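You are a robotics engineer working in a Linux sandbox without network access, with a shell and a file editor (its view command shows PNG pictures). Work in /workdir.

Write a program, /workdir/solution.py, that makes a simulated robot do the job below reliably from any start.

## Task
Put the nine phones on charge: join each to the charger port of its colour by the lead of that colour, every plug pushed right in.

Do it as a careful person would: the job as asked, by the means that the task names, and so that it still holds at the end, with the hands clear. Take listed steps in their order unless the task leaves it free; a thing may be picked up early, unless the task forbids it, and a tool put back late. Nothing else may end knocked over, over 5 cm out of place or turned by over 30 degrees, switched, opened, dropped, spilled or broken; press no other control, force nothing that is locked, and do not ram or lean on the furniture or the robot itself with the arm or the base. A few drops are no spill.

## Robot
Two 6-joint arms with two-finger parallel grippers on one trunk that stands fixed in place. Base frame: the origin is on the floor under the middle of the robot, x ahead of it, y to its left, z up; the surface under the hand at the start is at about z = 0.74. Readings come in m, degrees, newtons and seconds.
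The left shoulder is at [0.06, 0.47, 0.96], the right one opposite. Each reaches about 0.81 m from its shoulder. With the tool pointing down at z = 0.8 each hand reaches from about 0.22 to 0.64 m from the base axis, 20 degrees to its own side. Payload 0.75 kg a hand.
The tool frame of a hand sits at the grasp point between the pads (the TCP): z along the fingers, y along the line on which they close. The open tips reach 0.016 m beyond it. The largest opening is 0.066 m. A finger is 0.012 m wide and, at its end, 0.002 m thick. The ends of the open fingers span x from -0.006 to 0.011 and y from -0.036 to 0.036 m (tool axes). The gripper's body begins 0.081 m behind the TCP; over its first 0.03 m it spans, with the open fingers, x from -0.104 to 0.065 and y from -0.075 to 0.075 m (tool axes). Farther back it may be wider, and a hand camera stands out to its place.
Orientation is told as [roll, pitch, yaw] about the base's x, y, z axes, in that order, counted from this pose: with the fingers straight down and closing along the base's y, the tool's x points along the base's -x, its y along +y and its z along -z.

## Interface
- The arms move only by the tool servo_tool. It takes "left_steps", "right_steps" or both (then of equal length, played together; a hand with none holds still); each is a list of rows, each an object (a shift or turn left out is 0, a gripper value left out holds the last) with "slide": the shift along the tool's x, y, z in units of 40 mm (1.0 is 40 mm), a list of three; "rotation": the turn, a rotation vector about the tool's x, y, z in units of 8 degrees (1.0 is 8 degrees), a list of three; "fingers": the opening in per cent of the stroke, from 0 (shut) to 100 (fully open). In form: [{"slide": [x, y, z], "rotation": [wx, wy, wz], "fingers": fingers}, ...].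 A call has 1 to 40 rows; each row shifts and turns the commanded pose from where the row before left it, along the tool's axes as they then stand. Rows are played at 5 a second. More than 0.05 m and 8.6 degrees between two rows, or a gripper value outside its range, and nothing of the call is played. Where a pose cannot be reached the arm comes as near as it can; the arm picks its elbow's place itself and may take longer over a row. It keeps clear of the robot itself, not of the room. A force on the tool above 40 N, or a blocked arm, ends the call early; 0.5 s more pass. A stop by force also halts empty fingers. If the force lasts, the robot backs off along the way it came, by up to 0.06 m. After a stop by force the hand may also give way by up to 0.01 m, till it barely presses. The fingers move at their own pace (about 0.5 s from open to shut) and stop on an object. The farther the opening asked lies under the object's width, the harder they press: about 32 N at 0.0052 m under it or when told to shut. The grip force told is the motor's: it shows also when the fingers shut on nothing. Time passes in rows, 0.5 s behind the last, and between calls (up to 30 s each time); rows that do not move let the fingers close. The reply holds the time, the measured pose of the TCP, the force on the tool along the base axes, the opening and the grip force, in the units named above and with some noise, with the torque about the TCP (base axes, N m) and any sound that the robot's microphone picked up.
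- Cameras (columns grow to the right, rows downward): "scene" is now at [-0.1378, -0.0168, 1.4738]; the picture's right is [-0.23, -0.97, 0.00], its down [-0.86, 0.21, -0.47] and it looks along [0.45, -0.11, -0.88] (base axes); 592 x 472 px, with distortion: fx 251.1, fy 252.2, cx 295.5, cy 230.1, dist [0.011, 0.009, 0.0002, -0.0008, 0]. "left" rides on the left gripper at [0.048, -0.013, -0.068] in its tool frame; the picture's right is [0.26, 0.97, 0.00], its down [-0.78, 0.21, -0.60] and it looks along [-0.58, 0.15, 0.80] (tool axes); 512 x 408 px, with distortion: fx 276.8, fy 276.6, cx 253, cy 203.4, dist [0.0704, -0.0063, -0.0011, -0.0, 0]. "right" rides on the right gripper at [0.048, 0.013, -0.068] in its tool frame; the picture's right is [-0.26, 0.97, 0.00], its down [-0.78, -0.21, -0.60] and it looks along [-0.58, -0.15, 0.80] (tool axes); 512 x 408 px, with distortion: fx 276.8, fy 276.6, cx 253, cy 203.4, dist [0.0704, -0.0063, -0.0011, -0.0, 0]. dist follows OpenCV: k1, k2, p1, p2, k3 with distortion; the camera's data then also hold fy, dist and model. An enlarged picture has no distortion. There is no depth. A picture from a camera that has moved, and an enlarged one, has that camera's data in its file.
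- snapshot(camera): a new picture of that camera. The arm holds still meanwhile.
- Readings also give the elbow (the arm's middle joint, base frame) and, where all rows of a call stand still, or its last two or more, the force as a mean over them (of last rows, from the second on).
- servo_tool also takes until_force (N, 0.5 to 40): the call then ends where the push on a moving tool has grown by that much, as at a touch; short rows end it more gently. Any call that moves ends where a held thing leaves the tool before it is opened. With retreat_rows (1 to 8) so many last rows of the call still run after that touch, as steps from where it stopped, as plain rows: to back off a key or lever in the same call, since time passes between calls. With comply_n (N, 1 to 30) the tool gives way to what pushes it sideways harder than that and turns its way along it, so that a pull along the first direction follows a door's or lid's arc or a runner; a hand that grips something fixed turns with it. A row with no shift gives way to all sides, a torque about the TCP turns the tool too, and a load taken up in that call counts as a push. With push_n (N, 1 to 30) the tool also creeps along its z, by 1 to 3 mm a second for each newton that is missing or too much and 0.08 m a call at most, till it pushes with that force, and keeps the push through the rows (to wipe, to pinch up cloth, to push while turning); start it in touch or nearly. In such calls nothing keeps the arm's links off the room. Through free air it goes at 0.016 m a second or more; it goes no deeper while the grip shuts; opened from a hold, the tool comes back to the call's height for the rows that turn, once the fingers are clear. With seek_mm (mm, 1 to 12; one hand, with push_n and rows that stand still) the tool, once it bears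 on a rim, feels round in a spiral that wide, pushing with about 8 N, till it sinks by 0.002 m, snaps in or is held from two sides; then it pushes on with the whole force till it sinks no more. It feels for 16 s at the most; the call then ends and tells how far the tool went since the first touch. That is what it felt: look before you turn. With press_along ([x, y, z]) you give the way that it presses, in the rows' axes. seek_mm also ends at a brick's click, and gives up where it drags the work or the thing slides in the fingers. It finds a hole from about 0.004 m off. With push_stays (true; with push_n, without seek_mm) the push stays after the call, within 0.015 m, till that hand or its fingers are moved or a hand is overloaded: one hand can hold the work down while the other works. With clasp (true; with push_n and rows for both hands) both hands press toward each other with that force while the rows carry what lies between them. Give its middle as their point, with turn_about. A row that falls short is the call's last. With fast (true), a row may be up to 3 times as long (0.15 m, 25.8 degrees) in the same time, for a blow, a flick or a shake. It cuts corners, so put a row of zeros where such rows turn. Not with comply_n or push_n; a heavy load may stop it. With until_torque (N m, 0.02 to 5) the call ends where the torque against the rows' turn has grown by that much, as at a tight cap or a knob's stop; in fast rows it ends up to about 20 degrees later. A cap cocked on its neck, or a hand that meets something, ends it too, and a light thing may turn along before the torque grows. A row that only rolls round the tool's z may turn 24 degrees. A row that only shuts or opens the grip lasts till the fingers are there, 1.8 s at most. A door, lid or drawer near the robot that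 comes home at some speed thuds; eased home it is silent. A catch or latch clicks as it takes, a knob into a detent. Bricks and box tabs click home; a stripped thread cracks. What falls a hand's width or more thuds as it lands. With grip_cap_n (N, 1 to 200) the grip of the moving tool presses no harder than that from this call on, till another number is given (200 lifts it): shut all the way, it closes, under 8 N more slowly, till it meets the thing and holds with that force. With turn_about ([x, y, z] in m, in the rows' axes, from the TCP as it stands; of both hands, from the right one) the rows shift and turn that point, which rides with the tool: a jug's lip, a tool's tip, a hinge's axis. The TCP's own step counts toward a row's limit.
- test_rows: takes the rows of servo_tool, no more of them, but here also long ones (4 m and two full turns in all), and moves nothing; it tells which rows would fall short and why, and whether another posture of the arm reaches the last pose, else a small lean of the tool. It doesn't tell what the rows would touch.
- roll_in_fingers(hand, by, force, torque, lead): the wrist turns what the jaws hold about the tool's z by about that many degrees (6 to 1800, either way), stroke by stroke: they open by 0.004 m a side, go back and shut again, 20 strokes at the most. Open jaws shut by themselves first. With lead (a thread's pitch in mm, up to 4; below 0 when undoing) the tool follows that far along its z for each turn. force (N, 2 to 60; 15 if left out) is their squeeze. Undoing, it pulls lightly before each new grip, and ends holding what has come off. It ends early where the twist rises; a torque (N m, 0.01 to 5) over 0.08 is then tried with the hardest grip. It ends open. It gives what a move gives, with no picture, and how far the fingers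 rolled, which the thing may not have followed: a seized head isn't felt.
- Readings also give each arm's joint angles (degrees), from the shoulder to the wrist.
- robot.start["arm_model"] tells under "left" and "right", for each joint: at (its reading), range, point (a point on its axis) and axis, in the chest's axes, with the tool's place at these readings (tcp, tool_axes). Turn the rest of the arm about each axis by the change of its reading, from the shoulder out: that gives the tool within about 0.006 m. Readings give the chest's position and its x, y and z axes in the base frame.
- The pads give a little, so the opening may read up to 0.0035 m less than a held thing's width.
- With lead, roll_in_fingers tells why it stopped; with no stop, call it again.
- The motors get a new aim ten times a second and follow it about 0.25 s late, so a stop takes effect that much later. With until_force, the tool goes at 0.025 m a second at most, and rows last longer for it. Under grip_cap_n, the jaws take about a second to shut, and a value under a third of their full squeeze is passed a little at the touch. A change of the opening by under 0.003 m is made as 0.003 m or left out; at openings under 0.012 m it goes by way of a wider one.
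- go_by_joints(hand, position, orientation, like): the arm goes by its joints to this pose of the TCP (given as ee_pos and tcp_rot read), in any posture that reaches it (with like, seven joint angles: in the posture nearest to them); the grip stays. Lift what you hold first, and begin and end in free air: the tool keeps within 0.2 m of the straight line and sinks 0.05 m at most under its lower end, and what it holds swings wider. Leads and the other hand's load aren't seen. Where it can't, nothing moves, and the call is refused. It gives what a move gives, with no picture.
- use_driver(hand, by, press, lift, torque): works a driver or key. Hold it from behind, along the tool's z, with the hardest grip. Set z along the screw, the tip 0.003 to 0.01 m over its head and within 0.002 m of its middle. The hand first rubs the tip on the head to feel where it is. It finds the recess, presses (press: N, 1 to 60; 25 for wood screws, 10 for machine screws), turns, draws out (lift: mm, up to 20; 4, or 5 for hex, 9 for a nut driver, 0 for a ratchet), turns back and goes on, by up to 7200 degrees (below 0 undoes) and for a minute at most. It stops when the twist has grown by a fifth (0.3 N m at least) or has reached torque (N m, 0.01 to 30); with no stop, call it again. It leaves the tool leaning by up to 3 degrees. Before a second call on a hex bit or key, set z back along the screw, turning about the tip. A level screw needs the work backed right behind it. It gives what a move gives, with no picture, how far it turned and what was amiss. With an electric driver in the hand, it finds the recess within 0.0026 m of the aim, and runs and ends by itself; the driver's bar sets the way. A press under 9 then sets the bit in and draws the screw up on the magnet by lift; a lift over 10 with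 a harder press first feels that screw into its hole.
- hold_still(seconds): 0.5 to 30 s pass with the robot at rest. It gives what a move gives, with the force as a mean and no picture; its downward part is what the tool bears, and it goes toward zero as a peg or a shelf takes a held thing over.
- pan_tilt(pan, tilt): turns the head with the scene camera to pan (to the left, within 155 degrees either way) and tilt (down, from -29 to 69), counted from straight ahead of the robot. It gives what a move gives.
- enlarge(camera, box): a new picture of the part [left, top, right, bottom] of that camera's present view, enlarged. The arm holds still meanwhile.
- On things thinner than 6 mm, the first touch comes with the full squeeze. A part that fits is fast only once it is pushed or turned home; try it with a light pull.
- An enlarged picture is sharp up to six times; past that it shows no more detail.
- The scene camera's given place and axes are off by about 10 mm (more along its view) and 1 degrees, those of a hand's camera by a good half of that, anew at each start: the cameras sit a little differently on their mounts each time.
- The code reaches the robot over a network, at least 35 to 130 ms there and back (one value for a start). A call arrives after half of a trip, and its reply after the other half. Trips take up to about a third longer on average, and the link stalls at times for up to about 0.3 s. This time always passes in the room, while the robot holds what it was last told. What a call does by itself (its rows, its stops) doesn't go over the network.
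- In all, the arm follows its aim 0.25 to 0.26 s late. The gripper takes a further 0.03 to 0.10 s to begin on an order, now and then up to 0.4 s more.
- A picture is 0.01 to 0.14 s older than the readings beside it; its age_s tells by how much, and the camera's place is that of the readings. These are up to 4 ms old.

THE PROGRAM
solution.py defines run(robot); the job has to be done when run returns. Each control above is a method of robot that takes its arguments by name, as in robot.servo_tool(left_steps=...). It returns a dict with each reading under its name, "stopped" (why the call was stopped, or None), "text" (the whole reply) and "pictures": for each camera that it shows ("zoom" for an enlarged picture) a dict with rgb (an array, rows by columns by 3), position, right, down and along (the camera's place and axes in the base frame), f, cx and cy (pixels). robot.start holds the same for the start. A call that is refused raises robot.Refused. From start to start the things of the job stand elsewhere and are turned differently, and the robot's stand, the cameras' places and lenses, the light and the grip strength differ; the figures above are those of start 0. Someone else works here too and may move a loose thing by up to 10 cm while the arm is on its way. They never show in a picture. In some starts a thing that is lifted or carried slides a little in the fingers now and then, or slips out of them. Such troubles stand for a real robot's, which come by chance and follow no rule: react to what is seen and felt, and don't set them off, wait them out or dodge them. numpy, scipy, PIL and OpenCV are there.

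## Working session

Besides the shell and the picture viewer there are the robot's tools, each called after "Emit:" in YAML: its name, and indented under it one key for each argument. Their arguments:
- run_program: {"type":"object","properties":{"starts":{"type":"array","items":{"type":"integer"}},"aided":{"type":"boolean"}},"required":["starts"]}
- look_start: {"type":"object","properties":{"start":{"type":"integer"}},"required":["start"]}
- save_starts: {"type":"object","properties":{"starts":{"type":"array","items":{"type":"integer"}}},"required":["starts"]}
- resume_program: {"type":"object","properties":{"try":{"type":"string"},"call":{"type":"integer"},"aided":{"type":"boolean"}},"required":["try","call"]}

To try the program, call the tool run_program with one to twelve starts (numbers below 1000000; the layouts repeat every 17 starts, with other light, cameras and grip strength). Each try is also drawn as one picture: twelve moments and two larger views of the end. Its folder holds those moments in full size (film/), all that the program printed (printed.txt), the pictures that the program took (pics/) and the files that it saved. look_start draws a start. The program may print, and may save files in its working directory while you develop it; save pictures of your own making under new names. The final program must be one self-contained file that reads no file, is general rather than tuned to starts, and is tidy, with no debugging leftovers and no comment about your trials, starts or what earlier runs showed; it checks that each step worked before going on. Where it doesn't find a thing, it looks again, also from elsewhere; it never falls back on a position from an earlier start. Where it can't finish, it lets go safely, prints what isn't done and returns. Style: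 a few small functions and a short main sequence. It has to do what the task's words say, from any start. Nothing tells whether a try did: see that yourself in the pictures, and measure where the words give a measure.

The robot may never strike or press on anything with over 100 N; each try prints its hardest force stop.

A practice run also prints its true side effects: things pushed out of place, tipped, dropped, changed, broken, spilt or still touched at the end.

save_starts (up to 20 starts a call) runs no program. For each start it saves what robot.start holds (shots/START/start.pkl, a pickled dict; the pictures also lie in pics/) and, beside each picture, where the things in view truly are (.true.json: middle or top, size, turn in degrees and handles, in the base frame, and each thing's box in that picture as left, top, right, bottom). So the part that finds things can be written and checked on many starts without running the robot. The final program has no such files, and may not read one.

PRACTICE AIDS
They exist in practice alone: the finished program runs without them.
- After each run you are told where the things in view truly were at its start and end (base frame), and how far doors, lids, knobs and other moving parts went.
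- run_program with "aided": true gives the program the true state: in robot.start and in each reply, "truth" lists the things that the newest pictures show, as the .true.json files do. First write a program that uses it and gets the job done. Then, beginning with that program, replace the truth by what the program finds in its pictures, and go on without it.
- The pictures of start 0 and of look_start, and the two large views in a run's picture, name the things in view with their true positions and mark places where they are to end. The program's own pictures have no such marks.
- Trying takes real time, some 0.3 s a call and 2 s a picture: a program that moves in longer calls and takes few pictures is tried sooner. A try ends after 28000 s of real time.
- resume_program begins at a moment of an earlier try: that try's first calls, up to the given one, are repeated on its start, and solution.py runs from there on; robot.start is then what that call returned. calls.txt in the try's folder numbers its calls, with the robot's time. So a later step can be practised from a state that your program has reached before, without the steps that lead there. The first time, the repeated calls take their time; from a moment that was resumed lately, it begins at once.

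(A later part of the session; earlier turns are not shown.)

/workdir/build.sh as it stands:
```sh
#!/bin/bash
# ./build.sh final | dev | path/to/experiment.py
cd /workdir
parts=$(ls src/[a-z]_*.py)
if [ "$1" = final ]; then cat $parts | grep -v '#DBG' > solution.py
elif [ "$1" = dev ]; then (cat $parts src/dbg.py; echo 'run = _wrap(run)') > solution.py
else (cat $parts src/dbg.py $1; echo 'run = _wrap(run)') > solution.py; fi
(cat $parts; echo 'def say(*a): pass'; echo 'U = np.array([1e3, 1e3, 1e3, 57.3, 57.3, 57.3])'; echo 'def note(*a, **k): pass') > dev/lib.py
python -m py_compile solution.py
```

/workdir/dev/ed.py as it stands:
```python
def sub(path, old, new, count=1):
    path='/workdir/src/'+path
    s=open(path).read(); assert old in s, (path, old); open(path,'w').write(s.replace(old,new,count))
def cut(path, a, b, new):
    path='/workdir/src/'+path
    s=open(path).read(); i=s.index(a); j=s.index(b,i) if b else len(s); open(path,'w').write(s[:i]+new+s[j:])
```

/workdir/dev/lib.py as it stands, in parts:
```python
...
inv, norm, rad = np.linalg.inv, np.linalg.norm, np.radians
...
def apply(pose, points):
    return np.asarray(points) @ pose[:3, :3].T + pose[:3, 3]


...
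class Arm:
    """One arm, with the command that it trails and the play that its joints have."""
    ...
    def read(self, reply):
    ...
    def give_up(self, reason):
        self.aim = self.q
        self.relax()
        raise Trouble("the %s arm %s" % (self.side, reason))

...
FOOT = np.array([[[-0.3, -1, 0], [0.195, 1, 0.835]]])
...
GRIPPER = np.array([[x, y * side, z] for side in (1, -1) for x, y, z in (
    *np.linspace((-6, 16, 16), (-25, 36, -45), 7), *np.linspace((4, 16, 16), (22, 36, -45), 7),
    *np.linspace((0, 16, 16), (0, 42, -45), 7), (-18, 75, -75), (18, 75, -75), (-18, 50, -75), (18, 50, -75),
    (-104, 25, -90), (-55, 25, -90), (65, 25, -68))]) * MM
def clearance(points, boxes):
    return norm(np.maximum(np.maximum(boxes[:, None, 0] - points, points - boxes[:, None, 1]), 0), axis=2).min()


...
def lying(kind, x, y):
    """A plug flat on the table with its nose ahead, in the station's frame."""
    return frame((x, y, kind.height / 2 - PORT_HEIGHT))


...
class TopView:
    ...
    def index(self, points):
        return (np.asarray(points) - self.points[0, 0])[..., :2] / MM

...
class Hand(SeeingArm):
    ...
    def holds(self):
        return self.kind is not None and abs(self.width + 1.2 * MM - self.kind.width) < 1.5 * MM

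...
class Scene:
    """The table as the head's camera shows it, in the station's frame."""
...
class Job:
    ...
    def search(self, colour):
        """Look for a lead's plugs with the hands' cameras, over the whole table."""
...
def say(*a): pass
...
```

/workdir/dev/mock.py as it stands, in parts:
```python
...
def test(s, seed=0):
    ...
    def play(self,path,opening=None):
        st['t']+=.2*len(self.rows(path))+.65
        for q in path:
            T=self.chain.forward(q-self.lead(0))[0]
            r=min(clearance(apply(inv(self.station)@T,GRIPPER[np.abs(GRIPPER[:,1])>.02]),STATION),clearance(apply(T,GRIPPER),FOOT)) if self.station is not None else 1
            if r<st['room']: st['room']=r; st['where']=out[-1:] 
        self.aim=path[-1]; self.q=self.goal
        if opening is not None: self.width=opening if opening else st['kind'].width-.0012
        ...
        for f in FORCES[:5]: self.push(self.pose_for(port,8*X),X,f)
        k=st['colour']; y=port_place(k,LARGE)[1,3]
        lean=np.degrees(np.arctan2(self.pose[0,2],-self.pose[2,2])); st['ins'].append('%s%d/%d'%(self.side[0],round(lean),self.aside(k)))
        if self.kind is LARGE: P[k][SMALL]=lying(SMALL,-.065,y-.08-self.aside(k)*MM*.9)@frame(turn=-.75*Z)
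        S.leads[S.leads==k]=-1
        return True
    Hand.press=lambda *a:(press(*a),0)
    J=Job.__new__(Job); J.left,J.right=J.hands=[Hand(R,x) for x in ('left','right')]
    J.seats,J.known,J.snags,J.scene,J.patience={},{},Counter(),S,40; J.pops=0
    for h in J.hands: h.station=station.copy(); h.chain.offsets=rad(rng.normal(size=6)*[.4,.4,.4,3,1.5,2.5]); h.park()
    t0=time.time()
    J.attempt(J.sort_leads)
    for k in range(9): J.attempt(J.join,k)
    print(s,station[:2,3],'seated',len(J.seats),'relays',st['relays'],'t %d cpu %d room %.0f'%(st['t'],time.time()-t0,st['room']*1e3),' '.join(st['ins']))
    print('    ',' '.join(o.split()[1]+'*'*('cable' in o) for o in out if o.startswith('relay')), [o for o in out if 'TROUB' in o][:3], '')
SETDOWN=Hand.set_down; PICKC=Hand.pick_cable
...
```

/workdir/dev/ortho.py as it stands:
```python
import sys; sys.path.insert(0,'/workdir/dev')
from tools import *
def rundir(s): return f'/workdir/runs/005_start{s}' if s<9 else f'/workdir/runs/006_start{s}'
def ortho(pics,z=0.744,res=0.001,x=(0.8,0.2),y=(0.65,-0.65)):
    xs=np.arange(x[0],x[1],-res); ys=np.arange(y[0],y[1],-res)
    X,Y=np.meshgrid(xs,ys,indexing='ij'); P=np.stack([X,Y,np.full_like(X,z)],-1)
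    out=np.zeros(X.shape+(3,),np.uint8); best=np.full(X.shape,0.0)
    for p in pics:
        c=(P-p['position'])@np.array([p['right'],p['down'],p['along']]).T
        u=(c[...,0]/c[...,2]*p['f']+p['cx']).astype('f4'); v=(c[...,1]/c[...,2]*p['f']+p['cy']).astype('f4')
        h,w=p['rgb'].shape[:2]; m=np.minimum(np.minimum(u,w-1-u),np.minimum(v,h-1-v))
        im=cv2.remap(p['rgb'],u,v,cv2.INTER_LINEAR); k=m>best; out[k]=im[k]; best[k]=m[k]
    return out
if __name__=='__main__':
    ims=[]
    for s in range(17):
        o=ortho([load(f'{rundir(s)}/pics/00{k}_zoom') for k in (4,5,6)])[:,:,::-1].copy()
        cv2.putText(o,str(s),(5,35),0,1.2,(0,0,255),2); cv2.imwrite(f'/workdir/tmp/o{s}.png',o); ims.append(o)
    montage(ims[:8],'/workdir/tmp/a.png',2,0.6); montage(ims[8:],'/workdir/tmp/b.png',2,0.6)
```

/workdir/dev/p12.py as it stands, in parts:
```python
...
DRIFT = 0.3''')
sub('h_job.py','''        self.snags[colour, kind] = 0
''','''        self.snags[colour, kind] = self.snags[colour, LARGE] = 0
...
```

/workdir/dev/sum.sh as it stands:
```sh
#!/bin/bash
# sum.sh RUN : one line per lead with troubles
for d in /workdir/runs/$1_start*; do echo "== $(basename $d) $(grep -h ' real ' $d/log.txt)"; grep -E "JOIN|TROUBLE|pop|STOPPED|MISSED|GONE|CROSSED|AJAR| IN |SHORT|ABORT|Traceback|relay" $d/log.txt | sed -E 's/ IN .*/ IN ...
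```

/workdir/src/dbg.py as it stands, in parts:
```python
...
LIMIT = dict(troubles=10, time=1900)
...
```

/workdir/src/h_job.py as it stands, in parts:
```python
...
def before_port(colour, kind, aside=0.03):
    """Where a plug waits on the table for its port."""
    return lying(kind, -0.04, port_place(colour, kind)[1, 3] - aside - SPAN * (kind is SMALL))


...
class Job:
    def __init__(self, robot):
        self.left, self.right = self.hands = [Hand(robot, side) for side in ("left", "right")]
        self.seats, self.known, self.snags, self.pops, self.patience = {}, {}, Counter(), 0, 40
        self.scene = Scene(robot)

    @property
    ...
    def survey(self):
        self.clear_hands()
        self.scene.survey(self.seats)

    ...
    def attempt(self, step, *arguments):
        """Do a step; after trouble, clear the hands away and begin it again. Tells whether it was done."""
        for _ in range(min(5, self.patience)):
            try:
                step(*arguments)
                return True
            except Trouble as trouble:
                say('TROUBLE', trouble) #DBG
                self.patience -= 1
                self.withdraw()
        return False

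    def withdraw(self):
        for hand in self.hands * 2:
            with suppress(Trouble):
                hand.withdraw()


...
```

```bash
cd /workdir/dev; python - <<'E'
s=open('mock.py').read()
s=s.replace("if r<st['room']: st['room']=r; st['where']=out[-1:] ","""if r<.003: st.setdefault('where',{}).setdefault((sys._getframe(2).f_code.co_name,sys._getframe(3).f_code.co_name,self.side,self.kind and self.kind.name,self.lean,'foot' if clearance(apply(T,GRIPPER),FOOT)<.003 else 'st'),((inv(self.station)@T)[:3,3]*1e3).round().tolist()+[round(r*1e3,1)])
            st['room']=min(r,st['room'])""")
s=s.replace("[o for o in out if 'TROUB' in o][:3], '')","[o for o in out if 'TROUB' in o][:3], st.get('where'))")
open('mock.py','w').write(s)
E
(python mock.py 14 & python mock.py 16; wait)
```

```text
14 [0.48 0.03] seated 18 relays 8 t 824 cpu 24 room 0 l10/40 l20/40 l30/40 l25/40 l10/40 l30/40 l30/40 l30/40 r30/40 l30/40 r30/40 r35/40 r20/40 r30/40 r30/40 r30/40 r30/40 r30/40
     white orange orange teal teal blue* green purple [] {('push', 'press', 'left', 'large plug', 10, 'st'): [-13.0, 175.0, 11.0, np.float64(1.0)], ('let_go', 'insert', 'left', 'large plug', 10, 'st'): [20.0, 189.0, 26.0, np.float64(2.1)], ('push', 'press', 'left', 'small plug', 20, 'st'): [36.0, 178.0, 47.0, np.float64(2.9)], ('push', 'press', 'left', 'large plug', 30, 'st'): [-3.0, 138.0, 15.0, np.float64(0.0)], ('let_go', 'insert', 'left', 'large plug', 30, 'st'): [14.0, 149.0, 24.0, np.float64(0.7)], ('push', 'press', 'left', 'small plug', 25, 'st'): [76.0, 137.0, 84.0, np.float64(0.7)], ('push', 'press', 'left', 'small plug', 30, 'st'): [36.0, 94.0, 46.0, np.float64(2.1)], ('push', 'press', 'right', 'large plug', 30, 'st'): [-2.0, -12.0, 10.0, np.float64(0.0)], ('let_go', 'insert', 'right', 'large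 plug', 30, 'st'): [44.0, -45.0, 22.0, np.float64(0.0)], ('let_go', 'insert', 'left', 'small plug', 30, 'st'): [75.0, 41.0, 57.0, np.float64(0.0)], ('push', 'press', 'right', 'small plug', 35, 'st'): [72.0, -53.0, 81.0, np.float64(2.0)], ('push', 'press', 'right', 'large plug', 20, 'st'): [-13.0, -91.0, 10.0, np.float64(2.5)], ('let_go', 'insert', 'right', 'large plug', 20, 'st'): [33.0, -120.0, 24.0, np.float64(0.0)], ('push', 'press', 'right', 'small plug', 30, 'st'): [38.0, -96.0, 46.0, np.float64(1.5)], ('let_go', 'insert', 'right', 'small plug', 30, 'st'): [72.0, -124.0, 58.0, np.float64(0.0)]}
16 [ 0.44 -0.12] seated 18 relays 8 t 827 cpu 24 room 0 l30/40 l30/40 r10/40 l30/22 r30/40 r30/40 r20/40 r30/40 r10/40 r30/40 r30/40 r30/40 r20/40 r30/40 r30/40 r30/40 r30/40 r30/40
     yellow yellow orange orange teal teal white purple [] {('push', 'press', 'left', 'large plug', 30, 'st'): [-6.0, 180.0, 11.0, np.float64(2.4)], ('let_go', 'insert', 'left', 'large plug', 30, 'st'): [28.0, 201.0, 21.0, np.float64(0.0)], ('push', 'press', 'left', 'small plug', 30, 'st'): [38.0, 181.0, 46.0, np.float64(1.4)], ('let_go', 'insert', 'left', 'small plug', 30, 'st'): [72.0, 206.0, 57.0, np.float64(2.5)], ('push', 'press', 'right', 'large plug', 10, 'st'): [-9.0, 123.0, 9.0, np.float64(0.0)], ('let_go', 'insert', 'right', 'large plug', 10, 'st'): [47.0, 90.0, 21.0, np.float64(0.0)], ('push', 'press', 'right', 'large plug', 30, 'st'): [-5.0, 78.0, 11.0, np.float64(1.8)], ('let_go', 'insert', 'right', 'large plug', 30, 'st'): [30.0, 56.0, 21.0, np.float64(0.0)], ('push', 'press', 'right', 'small plug', 30, 'st'): [29.0, 81.0, 44.0, np.float64(3.0)], ('let_go', 'insert', 'right', 'small plug', 30, 'st'): [74.0, 50.0, 56.0, np.float64(0.0)], ('push', 'press', 'right', 'large plug', 20, 'st'):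 [-4.0, 36.0, 12.0, np.float64(1.9)], ('let_go', 'insert', 'right', 'large plug', 20, 'st'): [28.0, 18.0, 23.0, np.float64(0.0)]}
```

```bash
cd /workdir; ./build.sh dev
```

```text
(no output)
```

Emit:
run_program:
  starts: [99,106,115,118]

```text
start 99: the program ran to its end; ended at 1196 s after 1060 calls; force stops 0; side effects: none; picture: runs/037_start99/film.png
truly, at the start (base frame, m): red charging lead middle [0.292, 0.269, 0.742]; red large plug middle [0.372, 0.252, 0.744], turned -117.0 degrees; red small plug middle [0.351, 0.215, 0.743], turned -117.0 degrees; blue charging lead middle [0.556, -0.231, 0.742]; blue large plug middle [0.636, -0.254, 0.744], turned -125.0 degrees; blue small plug middle [0.61, -0.287, 0.743], turned -125.0 degrees; yellow charging lead middle [0.369, 0.456, 0.743]; yellow large plug middle [0.45, 0.454, 0.744], turned -106.0 degrees; yellow small plug middle [0.437, 0.414, 0.743], turned -107.0 degrees; green charging lead middle [0.42, -0.436, 0.742]; green large plug middle [0.489, -0.391, 0.744], turned -72.0 degrees; green small plug middle [0.5, -0.431, 0.743], turned -72.0 degrees; pink charging lead middle [0.319, -0.203, 0.742]; pink large plug middle [0.401, -0.206, 0.744], turned -107.0 degrees; pink small plug middle [0.387, -0.245, 0.743], turned -107.0 degrees; orange charging lead middle [0.505, 0.358, 0.742]
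truly, at the end (base frame, m): red charging lead middle [0.423, 0.18, 0.769]; red large plug middle [0.469, 0.202, 0.762], turned -90.0 degrees; red small plug middle [0.51, 0.202, 0.797], turned -90.0 degrees; blue charging lead middle [0.461, 0.141, 0.791]; blue large plug middle [0.47, 0.159, 0.762], turned -90.0 degrees; blue small plug middle [0.55, 0.159, 0.835], turned -90.0 degrees; yellow charging lead middle [0.422, 0.096, 0.769]; yellow large plug middle [0.47, 0.116, 0.762], turned -90.0 degrees; yellow small plug middle [0.51, 0.116, 0.797], turned -90.0 degrees; green charging lead middle [0.453, 0.061, 0.794]; green large plug middle [0.47, 0.073, 0.762], turned -90.0 degrees; pink charging lead middle [0.421, 0.01, 0.768]; pink large plug middle [0.47, 0.03, 0.762], turned -90.0 degrees; orange charging lead middle [0.453, -0.028, 0.787]; orange large plug middle [0.47, -0.013, 0.762], turned -90.0 degrees; orange small plug middle [0.55, -0.013, 0.835], turned -90.0 degrees

start 106: the program ran to its end; ended at 1084 s after 980 calls; force stops 0; side effects: none; picture: runs/037_start106/film.png
truly, at the start (base frame, m): red charging lead middle [0.245, 0.325, 0.742]; red large plug middle [0.325, 0.309, 0.744], turned -116.0 degrees; red small plug middle [0.305, 0.273, 0.743], turned -116.0 degrees; blue charging lead middle [0.412, -0.247, 0.742]; blue large plug middle [0.493, -0.258, 0.744], turned -112.0 degrees; blue small plug middle [0.475, -0.296, 0.743], turned -112.0 degrees; yellow charging lead middle [0.367, 0.459, 0.742]; yellow large plug middle [0.445, 0.486, 0.744], turned -86.0 degrees; yellow small plug middle [0.446, 0.444, 0.743], turned -86.0 degrees; green charging lead middle [0.533, -0.423, 0.742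]; green large plug middle [0.589, -0.364, 0.744], turned -58.0 degrees; pink charging lead middle [0.351, -0.136, 0.742]; pink large plug middle [0.432, -0.126, 0.744], turned -98.0 degrees; pink small plug middle [0.424, -0.167, 0.743], turned -98.0 degrees; orange charging lead middle [0.668, 0.33, 0.742]; orange large plug middle [0.746, 0.306, 0.744], turned -122.0 degrees
truly, at the end (base frame, m): red charging lead middle [0.421, 0.181, 0.773]; red large plug middle [0.469, 0.202, 0.762], turned -90.0 degrees; red small plug middle [0.51, 0.202, 0.797], turned -90.0 degrees; blue charging lead middle [0.455, 0.146, 0.794]; blue large plug middle [0.469, 0.159, 0.762], turned -90.0 degrees; yellow charging lead middle [0.421, 0.095, 0.772]; yellow large plug middle [0.469, 0.116, 0.762], turned -90.0 degrees; yellow small plug middle [0.51, 0.116, 0.797], turned -90.0 degrees; green charging lead middle [0.456, 0.059, 0.791]; green large plug middle [0.469, 0.073, 0.762], turned -90.0 degrees; pink charging lead middle [0.422, 0.008, 0.771]; pink large plug middle [0.47, 0.03, 0.762], turned -90.0 degrees; orange charging lead middle [0.454, -0.028, 0.789]; orange large plug middle [0.47, -0.013, 0.762], turned -90.0 degrees; orange small plug middle [0.55, -0.013, 0.835], turned -90.0 degrees; teal charging lead middle [0.471, -0.093, 0.787]

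start 115: the program ran to its end; ended at 1186 s after 1080 calls; force stops 0; side effects: none; picture: runs/037_start115/film.png
truly, at the start (base frame, m): red charging lead middle [0.252, 0.208, 0.742]; red large plug middle [0.334, 0.212, 0.744], turned -102.0 degrees; red small plug middle [0.322, 0.171, 0.743], turned -102.0 degrees; blue charging lead middle [0.465, -0.363, 0.742]; blue large plug middle [0.53, -0.313, 0.744], turned -67.0 degrees; blue small plug middle [0.543, -0.35, 0.743], turned -65.0 degrees; yellow charging lead middle [0.331, 0.355, 0.742]; yellow large plug middle [0.386, 0.415, 0.744], turned -57.0 degrees; yellow small plug middle [0.407, 0.379, 0.743], turned -57.0 degrees; green charging lead middle [0.601, -0.375, 0.742]; green large plug middle [0.682, -0.364, 0.744], turned -97.0 degrees; green small plug middle [0.674, -0.405, 0.743], turned -97.0 degrees; pink charging lead middle [0.263, -0.265, 0.742]; pink large plug middle [0.331, -0.219, 0.744], turned -71.0 degrees; pink small plug middle [0.343, -0.259, 0.743], turned -71.0 degrees; orange charging lead middle [0.519, 0.244, 0.742]
truly, at the end (base frame, m): red charging lead middle [0.421, 0.133, 0.772]; red large plug middle [0.47, 0.152, 0.762], turned -90.0 degrees; red small plug middle [0.51, 0.152, 0.797], turned -90.0 degrees; blue charging lead middle [0.457, 0.096, 0.801]; blue large plug middle [0.47, 0.109, 0.762], turned -90.0 degrees; yellow charging lead middle [0.42, 0.048, 0.77]; yellow large plug middle [0.47, 0.066, 0.762], turned -90.0 degrees; yellow small plug middle [0.51, 0.066, 0.797], turned -90.0 degrees; green charging lead middle [0.456, 0.01, 0.801]; green large plug middle [0.47, 0.023, 0.762], turned -90.0 degrees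; pink charging lead middle [0.422, -0.042, 0.771]; pink large plug middle [0.47, -0.02, 0.762], turned -90.0 degrees; orange charging lead middle [0.452, -0.07, 0.783]; orange large plug middle [0.469, -0.063, 0.762], turned -90.0 degrees; orange small plug middle [0.55, -0.063, 0.834], turned -90.0 degrees; teal charging lead middle [0.469, -0.148, 0.778]

start 118: the program ran to its end; ended at 1077 s after 1018 calls; force stops 0; side effects: none; picture: runs/037_start118/film.png
truly, at the start (base frame, m): red charging lead middle [0.235, 0.187, 0.742]; red large plug middle [0.316, 0.187, 0.744], turned -105.0 degrees; red small plug middle [0.304, 0.147, 0.743], turned -105.0 degrees; blue charging lead middle [0.378, -0.44, 0.742]; blue large plug middle [0.455, -0.414, 0.744], turned -86.0 degrees; blue small plug middle [0.456, -0.456, 0.743], turned -86.0 degrees; yellow charging lead middle [0.268, 0.329, 0.742]; yellow large plug middle [0.347, 0.309, 0.744], turned -119.0 degrees; yellow small plug middle [0.325, 0.274, 0.743], turned -119.0 degrees; green charging lead middle [0.447, -0.511, 0.742]; green large plug middle [0.519, -0.473, 0.744], turned -77.0 degrees; pink charging lead middle [0.315, -0.414, 0.743]; pink large plug middle [0.394, -0.388, 0.744], turned -85.0 degrees; pink small plug middle [0.391, -0.432, 0.744], turned -86.0 degrees; orange charging lead middle [0.58, 0.164, 0.742]; orange large plug middle [0.659, 0.186, 0.744], turned -89.0 degrees
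truly, at the end (base frame, m): red charging lead middle [0.371, 0.031, 0.774]; red large plug middle [0.42, 0.052, 0.762], turned -90.0 degrees; red small plug middle [0.46, 0.052, 0.797], turned -90.0 degrees; blue charging lead middle [0.405, -0.004, 0.796]; blue large plug middle [0.42, 0.009, 0.762], turned -90.0 degrees; yellow charging lead middle [0.376, -0.055, 0.761]; yellow large plug middle [0.42, -0.034, 0.762], turned -90.0 degrees; yellow small plug middle [0.46, -0.035, 0.796], turned -90.0 degrees; green charging lead middle [0.404, -0.09, 0.796]; green large plug middle [0.42, -0.077, 0.762], turned -90.0 degrees; pink charging lead middle [0.371, -0.142, 0.774]; pink large plug middle [0.42, -0.12, 0.762], turned -90.0 degrees; orange charging lead middle [0.403, -0.177, 0.788]; orange large plug middle [0.419, -0.163, 0.762], turned -91.0 degrees; orange small plug middle [0.5, -0.163, 0.835], turned -90.0 degrees; teal charging lead middle [0.376, -0.225, 0.761]
```

```bash
cd /workdir; cp -r src old/src_037; dev/sum.sh 037; cat runs/037_start*/printed.txt; cd dev; python - <<'E'
import cv2,glob
from tools import montage
for d in glob.glob('/workdir/runs/037_start99/*'): print(d)
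print(sorted(glob.glob('/workdir/runs/037_start99/film/*')))
print(cv2.imread('/workdir/runs/037_start99/film.png').shape)
E
```

```text
== 037_start106 980 real 2311 cpu 87
(white) (orange) (orange) (teal) (teal) 168 red: + + 252 blue: (blue) + + 354 yellow: + + 436 green: (green) + + 541 pink: m m + + 643 orange: + + 727 teal: + + 813 white: + + 898 purple: + + 
== 037_start115 1080 real 2519 cpu 90
(orange) (orange) (teal) (teal) (white) (white) 192 red: + + 276 blue: (blue) m + + 392 yellow: + + 479 green: + + 558 pink: + m + 649 orange: + + 736 teal: + 783 TROUBLE no grip fits 783 teal: 786 TROUBLE no grip fits 786 teal: 789 TROUBLE no grip fits 789 teal: 802 TEXT 898.7 heard: pop + + 902 white: + m + 993 purple: + + 
== 037_start118 1018 real 2255 cpu 96
(yellow) (yellow) (orange) (orange) (teal) (teal) 203 red: + + 284 blue: + + 365 yellow: + + 453 green: (white) + + 561 pink: (white) + + 671 orange: + + 755 teal: + + 835 white: + + 919 purple: (purple) + + 
== 037_start99 1060 real 2523 cpu 91
(white) (orange) (orange) (teal) (teal) 168 red: 189 CROSSED + + 254 blue: (blue) + + 360 yellow: + + 443 green: (green) + + 550 pink: + + 634 orange: + m + 728 teal: + + 811 white: + m m m m + 947 purple: (purple) m + + 
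/workdir/runs/037_start99/log.txt
/workdir/runs/037_start99/film
/workdir/runs/037_start99/calls.txt
/workdir/runs/037_start99/solution.py
/workdir/runs/037_start99/printed.txt
/workdir/runs/037_start99/pics
/workdir/runs/037_start99/log.pkl
/workdir/runs/037_start99/film.png
['/workdir/runs/037_start99/film/00_0s.png', '/workdir/runs/037_start99/film/01_38s.png', '/workdir/runs/037_start99/film/02_85s.png', '/workdir/runs/037_start99/film/03_147s.png', '/workdir/runs/037_start99/film/04_214s.png', '/workdir/runs/037_start99/film/05_297s.png', '/workdir/runs/037_start99/film/06_414s.png', '/workdir/runs/037_start99/film/07_570s.png', '/workdir/runs/037_start99/film/08_740s.png', '/workdir/runs/037_start99/film/09_911s.png', '/workdir/runs/037_start99/film/10_1068s.png', '/workdir/runs/037_start99/film/11_1196s.png']
(1000, 1280, 3)
```

View /workdir/runs/037_start115/film.png

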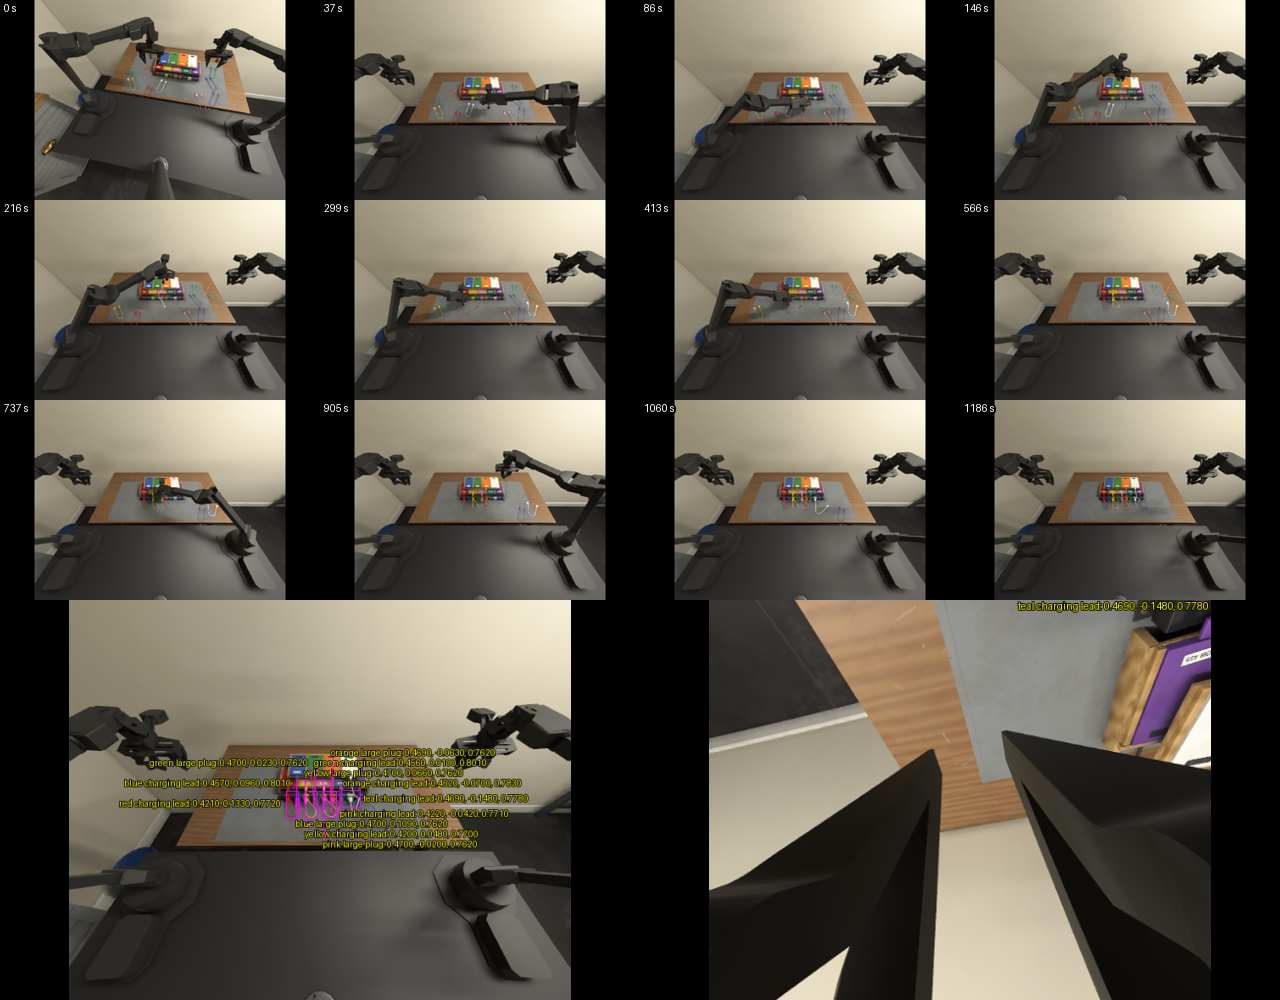

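```bash
cd /workdir; f() { echo "--- $1 $2-$3"; awk -v a=$2 -v b=$3 '$1>=a && $1<=b' runs/037_start$1/log.txt | grep -vE " gap " | cut -c1-150; }; f 115 772 835; f 99 868 947 | grep -v "press [59]"
```

```text
--- 115 772-835
772    press 13 [3.72 0.19 0.36] [-19.7, -7.4, -1.3] 0
773    press 17 [4.8  0.09 0.24] [-21.7, -7.9, 0.7] 0
774    press 21 [5.43 0.3  0.29] [-23.2, -8.1, 0.0] 0
775   TEXT 873.2 heard: snap
775    press 25 [ 9.58 -0.13  0.33] [-27.0, -10.9, 1.9] 1
776    IN [9.26 0.01 0.29] [-0.3  0. ] 0.3
779    fit 0.75 [-0.99  0.4  -0.14  0.39 -0.31 -0.31]
783 locate teal {'small plug': (array([  -7.62, -201.64]), -42)}
783 TROUBLE no grip fits
783 === JOIN teal 653.6 880.5
786 locate teal {'small plug': (array([  -7.62, -201.64]), -42)}
786 TROUBLE no grip fits
786 === JOIN teal 653.6 880.5
789 locate teal {'small plug': (array([  -7.62, -201.64]), -42)}
789 TROUBLE no grip fits
789 === JOIN teal 653.6 880.5
792    fit 0.84 [-0.62  0.01  0.19  0.28  0.38 -0.4 ]
796    at grip [ 0.11  0.57 -0.25  0.03  0.07  0.02] [-5.4, -5.3, 4.1]
799    pull 5 [8.08 0.29 0.16] 0
800    pull 9 [7.91 0.06 0.01] 0
801    pull 13 [ 5.05 -0.14  0.04] 0
802   TEXT 898.7 heard: pop
802    pull 17 [-29.76  21.37  -5.99] 1
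811    held 1.0 [ 0.43  0.01 -0.08  0.12 -0.29 -0.16] 0.0148
811    viewpoint (-20, 0, 0) 6.0
813    port 0.99 0.93 [-1.31 -0.36  0.6   0.15  0.09 -0.01] nose [-17.77  -0.42  -0.18]
813    viewpoint (-13, 0, 0) 6.0
815    port 1.0 0.93 [-1.58  0.28  0.84  0.18  0.09 -0.02] nose [-11.04  -0.13  -0.67]
824    press 5 [1.58 0.47 0.04] [-12.6, -7.7, 3.6] 0
825    press 9 [2.27 0.52 0.03] [-12.8, -4.5, 3.0] 0
826    press 13 [4.09 0.34 0.47] [-20.0, -8.4, 3.5] 0
827    press 17 [4.73 0.32 0.19] [-24.4, -10.1, 1.8] 0
828   TEXT 926.4 heard: snap
828    press 21 [ 8.75 -0.29  0.59] [-20.7, -4.2, -1.6] 1
829    IN [ 8.48 -0.18  0.61] [-0.3  0. ] -0.5
832    fit 0.92 [-0.23  0.55 -0.3   0.05 -0.87 -0.27]
--- 99 868-947
873    at grip [ 0.8   1.2  -1.1  -0.1  -0.23  0.02] [-0.2, 1.0, 1.0]
878    held 0.96 [ 0.92 -0.15  2.16 -0.06 -0.14  0.06] 0.0109
878    viewpoint (-20, 10, 6) 2.7
880    port 1.0 0.77 [-0.48  2.24  0.42  0.07 -0.01 -0.02] nose [-19.88  10.27   5.3 ]
880    viewpoint (-13, 8, 2) 1.8
882    port 0.8 1.0 [ 0.03  0.04  0.06  0.07  0.   -0.01] nose [-12.04   6.89   0.87]
893    press 13 [ 0.26 -0.26 -1.52] [-22.3, -9.4, 4.1] 0
894 MISSED [-0.09 -0.97 -1.81] [-0.3  0. ] 0.2
903    press 13 [-0.25  0.57 -1.86] [-10.7, 1.7, 3.2] 0
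904 MISSED [-0.47  0.1  -2.11] [-0.3  0. ] -0.2
913    press 13 [ 0.24  0.26 -2.14] [-15.2, -1.8, 2.2] 0
914 MISSED [ 0.01 -0.31 -2.38] [-0.3  0. ] 0.1
921    press 13 [ 0.08  0.42 -1.46] [-16.8, -2.7, 3.8] 0
922 MISSED [-0.15 -0.21 -2.01] [-0.3 -1. ] 0.1
926    held 0.96 [ 0.07 -0.02 -0.02  0.01 -0.24 -0.01] 0.0109
926    viewpoint (-20, 10, 6) 2.4
928    port 0.79 0.92 [ 0.18  1.05  0.39  0.09 -0.01 -0.01] nose [-22.17   9.79   4.61]
928    viewpoint (-13, 8, 2) 1.6
930    port 0.59 1.0 [ 0.22 -0.16  0.11  0.14 -0.01 -0.01] nose [-12.23   6.46   0.32]
941    press 13 [2.79 0.74 0.08] [-25.1, -12.5, 1.6] 0
942    press 17 [3.72 0.58 0.02] [-26.1, -10.6, 1.9] 0
943   TEXT 1069.9 heard: snap
943    press 21 [6.91 0.36 1.34] [-25.3, -8.5, -0.6] 1
944    IN [6.69 0.41 0.9 ] [-0.3  0. ] 0.2
947    fit 0.94 [-0.69  0.44  0.16 -0.51 -0.12  0.04]
947 === JOIN purple 753.7 1073.5
```

```bash
cd /workdir; awk '$1>=882 && $1<=940' runs/037_start99/log.txt | grep -E "gap|press" | cut -c1-100 | head -42; grep -h "locate" runs/03[067]_start*/log.txt | grep -v large | python -c "
import sys,re,numpy as np
N=['red', 'blue', 'yellow', 'green', 'pink', 'orange', 'teal', 'white', 'purple']
A=np.array([[N.index(l.split()[2])]+[float(x) for x in re.findall(r'-?\d+\.?\d*',l.split('array')[1])][:3] for l in sys.stdin]); np.set_printoptions(precision=0,suppress=True)
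A[:,2]-=(4-A[:,0])*43
print(len(A)); print(np.percentile(A[:,1:],[0,3,10,25,50,75,90,97,100],axis=0).T); print(A[A[:,1]>-30])"
```

```text
886      gap 4 [-2.23  0.36  1.58]
887      gap 2 [-2.28  1.32 -0.9 ]
888      gap 0 [-0.37  1.22 -1.19]
889      gap 0 [-0.21 -0.57 -1.47]
890      gap 0 [-0.17 -0.86 -1.49]
891    press 5 [ 0.18 -0.64 -1.39] [-17.2, -11.4, 2.8] 0
892    press 9 [ 0.26 -0.47 -1.52] [-16.1, -5.8, 3.5] 0
893    press 13 [ 0.26 -0.26 -1.52] [-22.3, -9.4, 4.1] 0
896      gap 4 [-3.89  0.08  1.06]
897      gap 2 [-2.11  0.35  0.09]
898      gap 0 [-0.1   0.24 -1.41]
899      gap 0 [-0.35  0.47 -0.49]
900      gap 0 [-0.35 -0.38 -1.29]
901    press 5 [-0.17 -0.12 -1.63] [-16.8, -11.5, 2.4] 0
902    press 9 [-0.25  0.47 -1.86] [-21.3, -12.8, 1.6] 0
903    press 13 [-0.25  0.57 -1.86] [-10.7, 1.7, 3.2] 0
906      gap 4 [-3.85 -0.46 -0.9 ]
907      gap 2 [-1.39  0.13 -1.  ]
908      gap 0 [-0.71 -0.21 -1.03]
909      gap 0 [-1.08 -0.86 -1.78]
910      gap 0 [ 0.04 -0.98 -1.55]
911    press 5 [ 0.08  0.13 -2.16] [-15.5, -10.0, 2.0] 0
912    press 9 [ 0.16  0.28 -2.09] [-20.0, -11.1, 0.9] 0
913    press 13 [ 0.24  0.26 -2.14] [-15.2, -1.8, 2.2] 0
916      gap 4 [-3.23 -0.32 -1.46]
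917      gap 2 [-2.42 -0.06 -1.36]
918      gap 0 [-0.09 -0.46 -1.12]
919    press 5 [ 0.12  0.09 -1.59] [-16.3, -9.4, 2.8] 0
920    press 9 [ 0.08  0.33 -1.47] [-19.3, -11.1, 2.6] 0
921    press 13 [ 0.08  0.42 -1.46] [-16.8, -2.7, 3.8] 0
934      gap 4 [-2.8  -0.43 -0.12]
935      gap 2 [-2.49  0.31 -1.3 ]
936      gap 0 [-0.94  1.41 -0.05]
937      gap 0 [-1.03  1.79  0.69]
938      gap 0 [-1.51  1.09 -0.16]
939    press 5 [ 0.62 -0.01 -0.22] [-15.9, -9.2, 1.5] 0
940    press 9 [2.3  0.46 0.01] [-18.9, -11.4, 2.0] 0
114
[[ -77.  -72.  -64.  -60.  -53.  -41.  -26.  -11.   -8.]
 [-141. -133. -128. -122. -116. -109.  -92.  -81.  -78.]
 [ -54.  -54.  -48.  -42.  -36.  -36.  -20.  -18.   -6.]]
[[   5.   -9.  -99.   -6.]
 [   5.  -28.  -82.  -18.]
 [   5.  -28.  -80.  -18.]
 [   5.  -23.  -84.  -24.]
 [   5.  -26.  -78.  -12.]
 [   6.  -26.  -83.  -18.]
 [   6.  -25.  -82.  -18.]
 [   6.  -25.  -81.  -18.]
 [   6.  -27.  -84.  -18.]
 [   7.  -25.  -92.  -18.]
 [   6.  -15. -107.  -54.]
 [   6.   -8. -116.  -42.]
 [   6.   -8. -116.  -42.]
 [   6.   -8. -116.  -42.]
 [   6.  -21. -116.  -48.]
 [   8.  -27.  -91.  -18.]]
```

```bash
cd /workdir; grep -h "TEXT" runs/0[23]*/log.txt | sed -E 's/^[0-9]+ +TEXT [0-9.]+ //; s/[0-9.]+/N/g' | cut -c1-110 | sort | uniq -c | sort -rn | head -20; grep -l "left the tool\|no longer\|thud" runs/0[23]*/log.txt; python - <<'E'
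import glob,re,numpy as np
for f in sorted(glob.glob('/workdir/runs/0[23]*/log.txt')):
    if int(f.split('/')[3][:3])<24: continue
    sp=[];hd=[];n=0
    for l in open(f):
        m=re.search(r'spot ([\d.]+) \[([^\]]*)\]',l)
        if m:
            v=np.array(m[2].split(),float)
            if np.hypot(*v[:2])>22 and float(m[1])>.75: sp.append((l.split()[0],v[:2].round().tolist()))
        m=re.search(r'held ([\d.]+) \[([^\]]*)\]',l)
        if m:
            v=np.array(m[2].split(),float); n+=1
            if abs(v[0])>2.5 or abs(v[2])>3.5 or abs(v[4])>3: hd.append((l.split()[0],v[[0,2,4]].round().tolist()))
    if n>3: print(f.split('/')[3],n,'moved',sp[:3],'slid',hd[:5])
E
```

```text
   1057 stops so far: N
    466 stops so far: N, the hardest at N N
    401 heard: snap
     13 heard: snap | stops so far: N, the hardest at N N
      8 heard: pop
      6 stopped in row N (right hand): the force on the tool passed its limit at N N (the readings are from after the 
      5 heard: snap | stops so far: N
      3 stopped in row N (right hand): the arm was blocked; the commanded pose is now the measured one
      2 stops so far: N, the hardest at N N | stopped in row N (right hand): the force on the tool passed its limit at
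      2 stopped in row N (left hand): the held thing left the tool; the commanded pose is now the measured one
      2 heard: pop, pop
      1 stops so far: N, the hardest at N N | stopped in row N (left hand): the force on the tool passed its limit at 
      1 stopped in row N (right hand): the held thing left the tool; the commanded pose is now the measured one
      1 heard: thud | stops so far: N, the hardest at N N
      1 heard: snap | stops so far: N | stopped in row N (right hand): the arm was blocked; the commanded pose is now 
      1 heard: snap | stopped in row N (right hand): the force on the tool passed its limit at N N (the readings are f
      1 heard: snap | stopped in row N (left hand): the force on the tool passed its limit at N N (the readings are fr
      1 heard: pop | stops so far: N, the hardest at N N
      1 heard: pop | stops so far: N
runs/020_start3/log.txt
runs/021_start38/log.txt
runs/029_start74/log.txt
runs/029_start75/log.txt
024_start38 20 moved [] slid [('1016', [4.0, 1.0, 0.0])]
024_start42 18 moved [] slid [('703', [1.0, 1.0, -5.0]), ('738', [0.0, 1.0, -3.0]), ('959', [1.0, 1.0, -6.0])]
024_start54 4 moved [] slid []
028_start50 20 moved [] slid [('672', [0.0, 1.0, -7.0]), ('871', [-2.0, 2.0, 4.0]), ('972', [2.0, -1.0, -3.0]), ('1036', [1.0, 0.0, -5.0]), ('1076', [-2.0, 2.0, 4.0])]
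028_start53 18 moved [] slid []
028_start54 20 moved [] slid [('537', [-0.0, -1.0, -5.0]), ('695', [1.0, 2.0, -4.0]), ('875', [-2.0, 3.0, 6.0]), ('1087', [1.0, 0.0, -3.0])]
028_start63 25 moved [] slid [('1010', [-2.0, 3.0, 4.0]), ('1038', [0.0, -2.0, 5.0]), ('1075', [-0.0, 1.0, -9.0])]
029_start68 11 moved [] slid [('267', [-0.0, -0.0, -4.0]), ('626', [-0.0, 1.0, -3.0])]
029_start73 17 moved [] slid [('501', [1.0, 1.0, -6.0]), ('599', [0.0, 1.0, -4.0]), ('819', [-0.0, 1.0, -3.0]), ('867', [-0.0, 2.0, -13.0])]
029_start74 32 moved [] slid [('208', [1.0, 1.0, -5.0]), ('356', [0.0, 4.0, 2.0]), ('495', [-0.0, 0.0, -4.0]), ('1459', [1.0, 2.0, -4.0]), ('1537', [-0.0, 1.0, -6.0])]
029_start75 36 moved [] slid [('316', [1.0, 0.0, -5.0]), ('740', [1.0, 1.0, -5.0]), ('1129', [-3.0, 5.0, -23.0]), ('1199', [-0.0, 1.0, -4.0]), ('1246', [-2.0, 3.0, -16.0])]
030_start77 18 moved [] slid [('205', [2.0, 0.0, -5.0]), ('306', [-0.0, 1.0, -4.0]), ('425', [-2.0, -1.0, -10.0]), ('738', [-0.0, 1.0, -6.0]), ('865', [-1.0, -4.0, -1.0])]
030_start78 7 moved [] slid []
030_start82 18 moved [] slid [('327', [0.0, 0.0, 8.0])]
030_start85 19 moved [] slid [('266', [-1.0, 4.0, 0.0]), ('340', [-0.0, 2.0, -3.0]), ('997', [-0.0, 1.0, -5.0])]
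036_start100 18 moved [('747', [7.0, 24.0])] slid [('846', [1.0, 1.0, -5.0])]
036_start95 18 moved [] slid [('479', [-0.0, 5.0, 1.0])]
036_start96 19 moved [] slid []
036_start99 24 moved [] slid []
037_start106 18 moved [] slid [('231', [0.0, -2.0, -6.0]), ('296', [0.0, -1.0, -4.0])]
037_start115 19 moved [] slid [('503', [1.0, 2.0, -4.0]), ('675', [1.0, 0.0, -3.0])]
037_start118 18 moved [] slid [('501', [-0.0, -1.0, -5.0]), ('859', [1.0, 0.0, -7.0]), ('961', [1.0, -1.0, -4.0])]
037_start99 19 moved [] slid [('339', [2.0, 1.0, -4.0]), ('658', [2.0, 1.0, 3.0])]
```

```bash
cd /workdir; for r in 029_start74 029_start75; do grep -B4 -A9 "TEXT.*left the tool" runs/$r/log.txt | grep -vE " gap | fit " | cut -c1-140; echo ======; done
```

```text
1840    spot 0.9 [-4.76  1.69  0.69]
1840   pick right 25 [ -19.82 -253.33  -16.3 ] [-0.03 -0.14 -0.23]
1846    at grip [-2.42 -2.07  1.18 -0.02 -0.1   0.27] [0.3, -0.2, 5.6]
1849   TEXT 1894.0 stopped in row 6 (right hand): the held thing left the tool; the commanded pose is now the measured one
1849 STOPPED stopped in row 6 (right hand): the held thing left the tool; the commanded pose is now the measured one
1850 TROUBLE the right arm was stopped
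1850 ABORTED
1850 real 3471 cpu 87
======
395    spot 0.9 [-8.87 -5.3   0.16]
395   pick left 30 [ 66.9  431.87 -16.83] [ 0.13 -0.21 11.31]
401    at grip [ 0.44 -1.54  0.15  0.45 -0.25 -0.4 ] [-7.2, -0.1, 3.1]
404   TEXT 487.7 stopped in row 8 (left hand): the held thing left the tool; the commanded pose is now the measured one
404 STOPPED stopped in row 8 (left hand): the held thing left the tool; the commanded pose is now the measured one
405 TROUBLE the left arm was stopped
408 === JOIN yellow 492.7 374.3
414 locate yellow {'large': (array([ 91.71, 439.72]), -12), 'small': (array([ 85.71, 394.94]), -12)}
417    spot 0.87 [-9.48 -7.17  0.31]
417   pick left 25 [ 82.31 432.45 -16.68] [-0.22 -0.09 -8.87]
421    at grip [ 1.24  0.09  0.13 -0.11  0.06  0.17] [-3.3, 1.2, 5.7]
======
```

```bash
cd /workdir/dev; cat > p14.py <<'E'
from ed import *
sub('h_job.py','return lying(kind, -0.04, port_place','return lying(kind, -0.048, port_place')
sub('h_job.py','''        self.scene = Scene(robot)
''','''        self.robot, self.scene = robot, Scene(robot)
''')
sub('h_job.py','except Trouble as trouble:','except (Trouble, self.robot.Refused) as trouble:')
sub('h_job.py','''            with suppress(Trouble):
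                hand.withdraw()''','''            with suppress(Trouble, self.robot.Refused):
                hand.withdraw()''')
E
python p14.py; sed -i 's/J.pops=0/J.pops=0; J.robot=R/' mock.py; cat > e22.py <<'E'
import sys as _sys
LIMIT.update(troubles=30, time=2300)
_run, _play = run, Arm.play
def run(robot):
    rng = np.random.default_rng(int(abs(robot.start['left_ee_pos'][0]) * 1e4) + int(abs(robot.start['right_ee_pos'][1]) * 1e4))
    left = [7]
    def play(self, path, opening=None):
        who = _sys._getframe(2).f_code.co_name
        p = {'carry': 0.17, 'fetch_end': 0.1, 'line_up': 0.05}.get(who, 0) * (1.5 if robot.job.seats else 0.3)
        if _sys._getframe(1).f_code.co_name == 'move' and self.holds() and left[0] and rng.random() < p:
            left[0] -= 1
            k = rng.integers(len(path)) + 1
            _play(self, path[:k], opening)
            say('DROP', who, self.kind.name, k, len(path), (inv(self.station) @ self.pose)[:3, 3] * 1e3)
            _play(self, [self.aim] * 3, self.width + 0.008); _play(self, [self.aim] * 3, 0)
            self.give_up('was stopped')
        _play(self, path, opening)
    Arm.play = play
    init = Job.__init__
    def __init__(self, r): init(self, r); robot.job = self
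    Job.__init__ = __init__
    _run(robot)
    robot.job.survey()
E
cd ..; sed -i 's/CROSSED|AJAR/CROSSED|DROP|AJAR/; s/s\/^\[0-9\]+ relay (\[a-z\]+) .\*\/(\\1)\//s\/^[0-9]+ relay ([a-z]+) .*cable.*\/(\\1*)\/; s\/^[0-9]+ relay ([a-z]+) .*\/(\\1)\/; \/arm was stopped\/d; s\/DROP ([a-z_]+) ([a-z]+) .*\/DROP-\\1-\\2\//' dev/sum.sh; cat dev/sum.sh; ./build.sh dev/e22.py
```

```text
#!/bin/bash
# sum.sh RUN : one line per lead with troubles
for d in /workdir/runs/$1_start*; do echo "== $(basename $d) $(grep -h ' real ' $d/log.txt)"; grep -E "JOIN|TROUBLE|pop|STOPPED|MISSED|GONE|CROSSED|DROP|AJAR| IN |SHORT|ABORT|Traceback|relay" $d/log.txt | sed -E 's/ IN .*/ IN/; s/^[0-9]+ +IN/+/; s/^[0-9]+ MISSED.*/m/; s/=== JOIN ([a-z]+) .*/\1:/; s/TROUBLE the/!/; s/ plug//; s/^[0-9]+ relay ([a-z]+) .*cable.*/(\1*)/; s/^[0-9]+ relay ([a-z]+) .*/(\1)/; /arm was stopped/d; s/DROP ([a-z_]+) ([a-z]+) .*/DROP-\1-\2/' | cut -c1-90 | tr '\n' ' ' | sed 's/  */ /g'; echo; done
```

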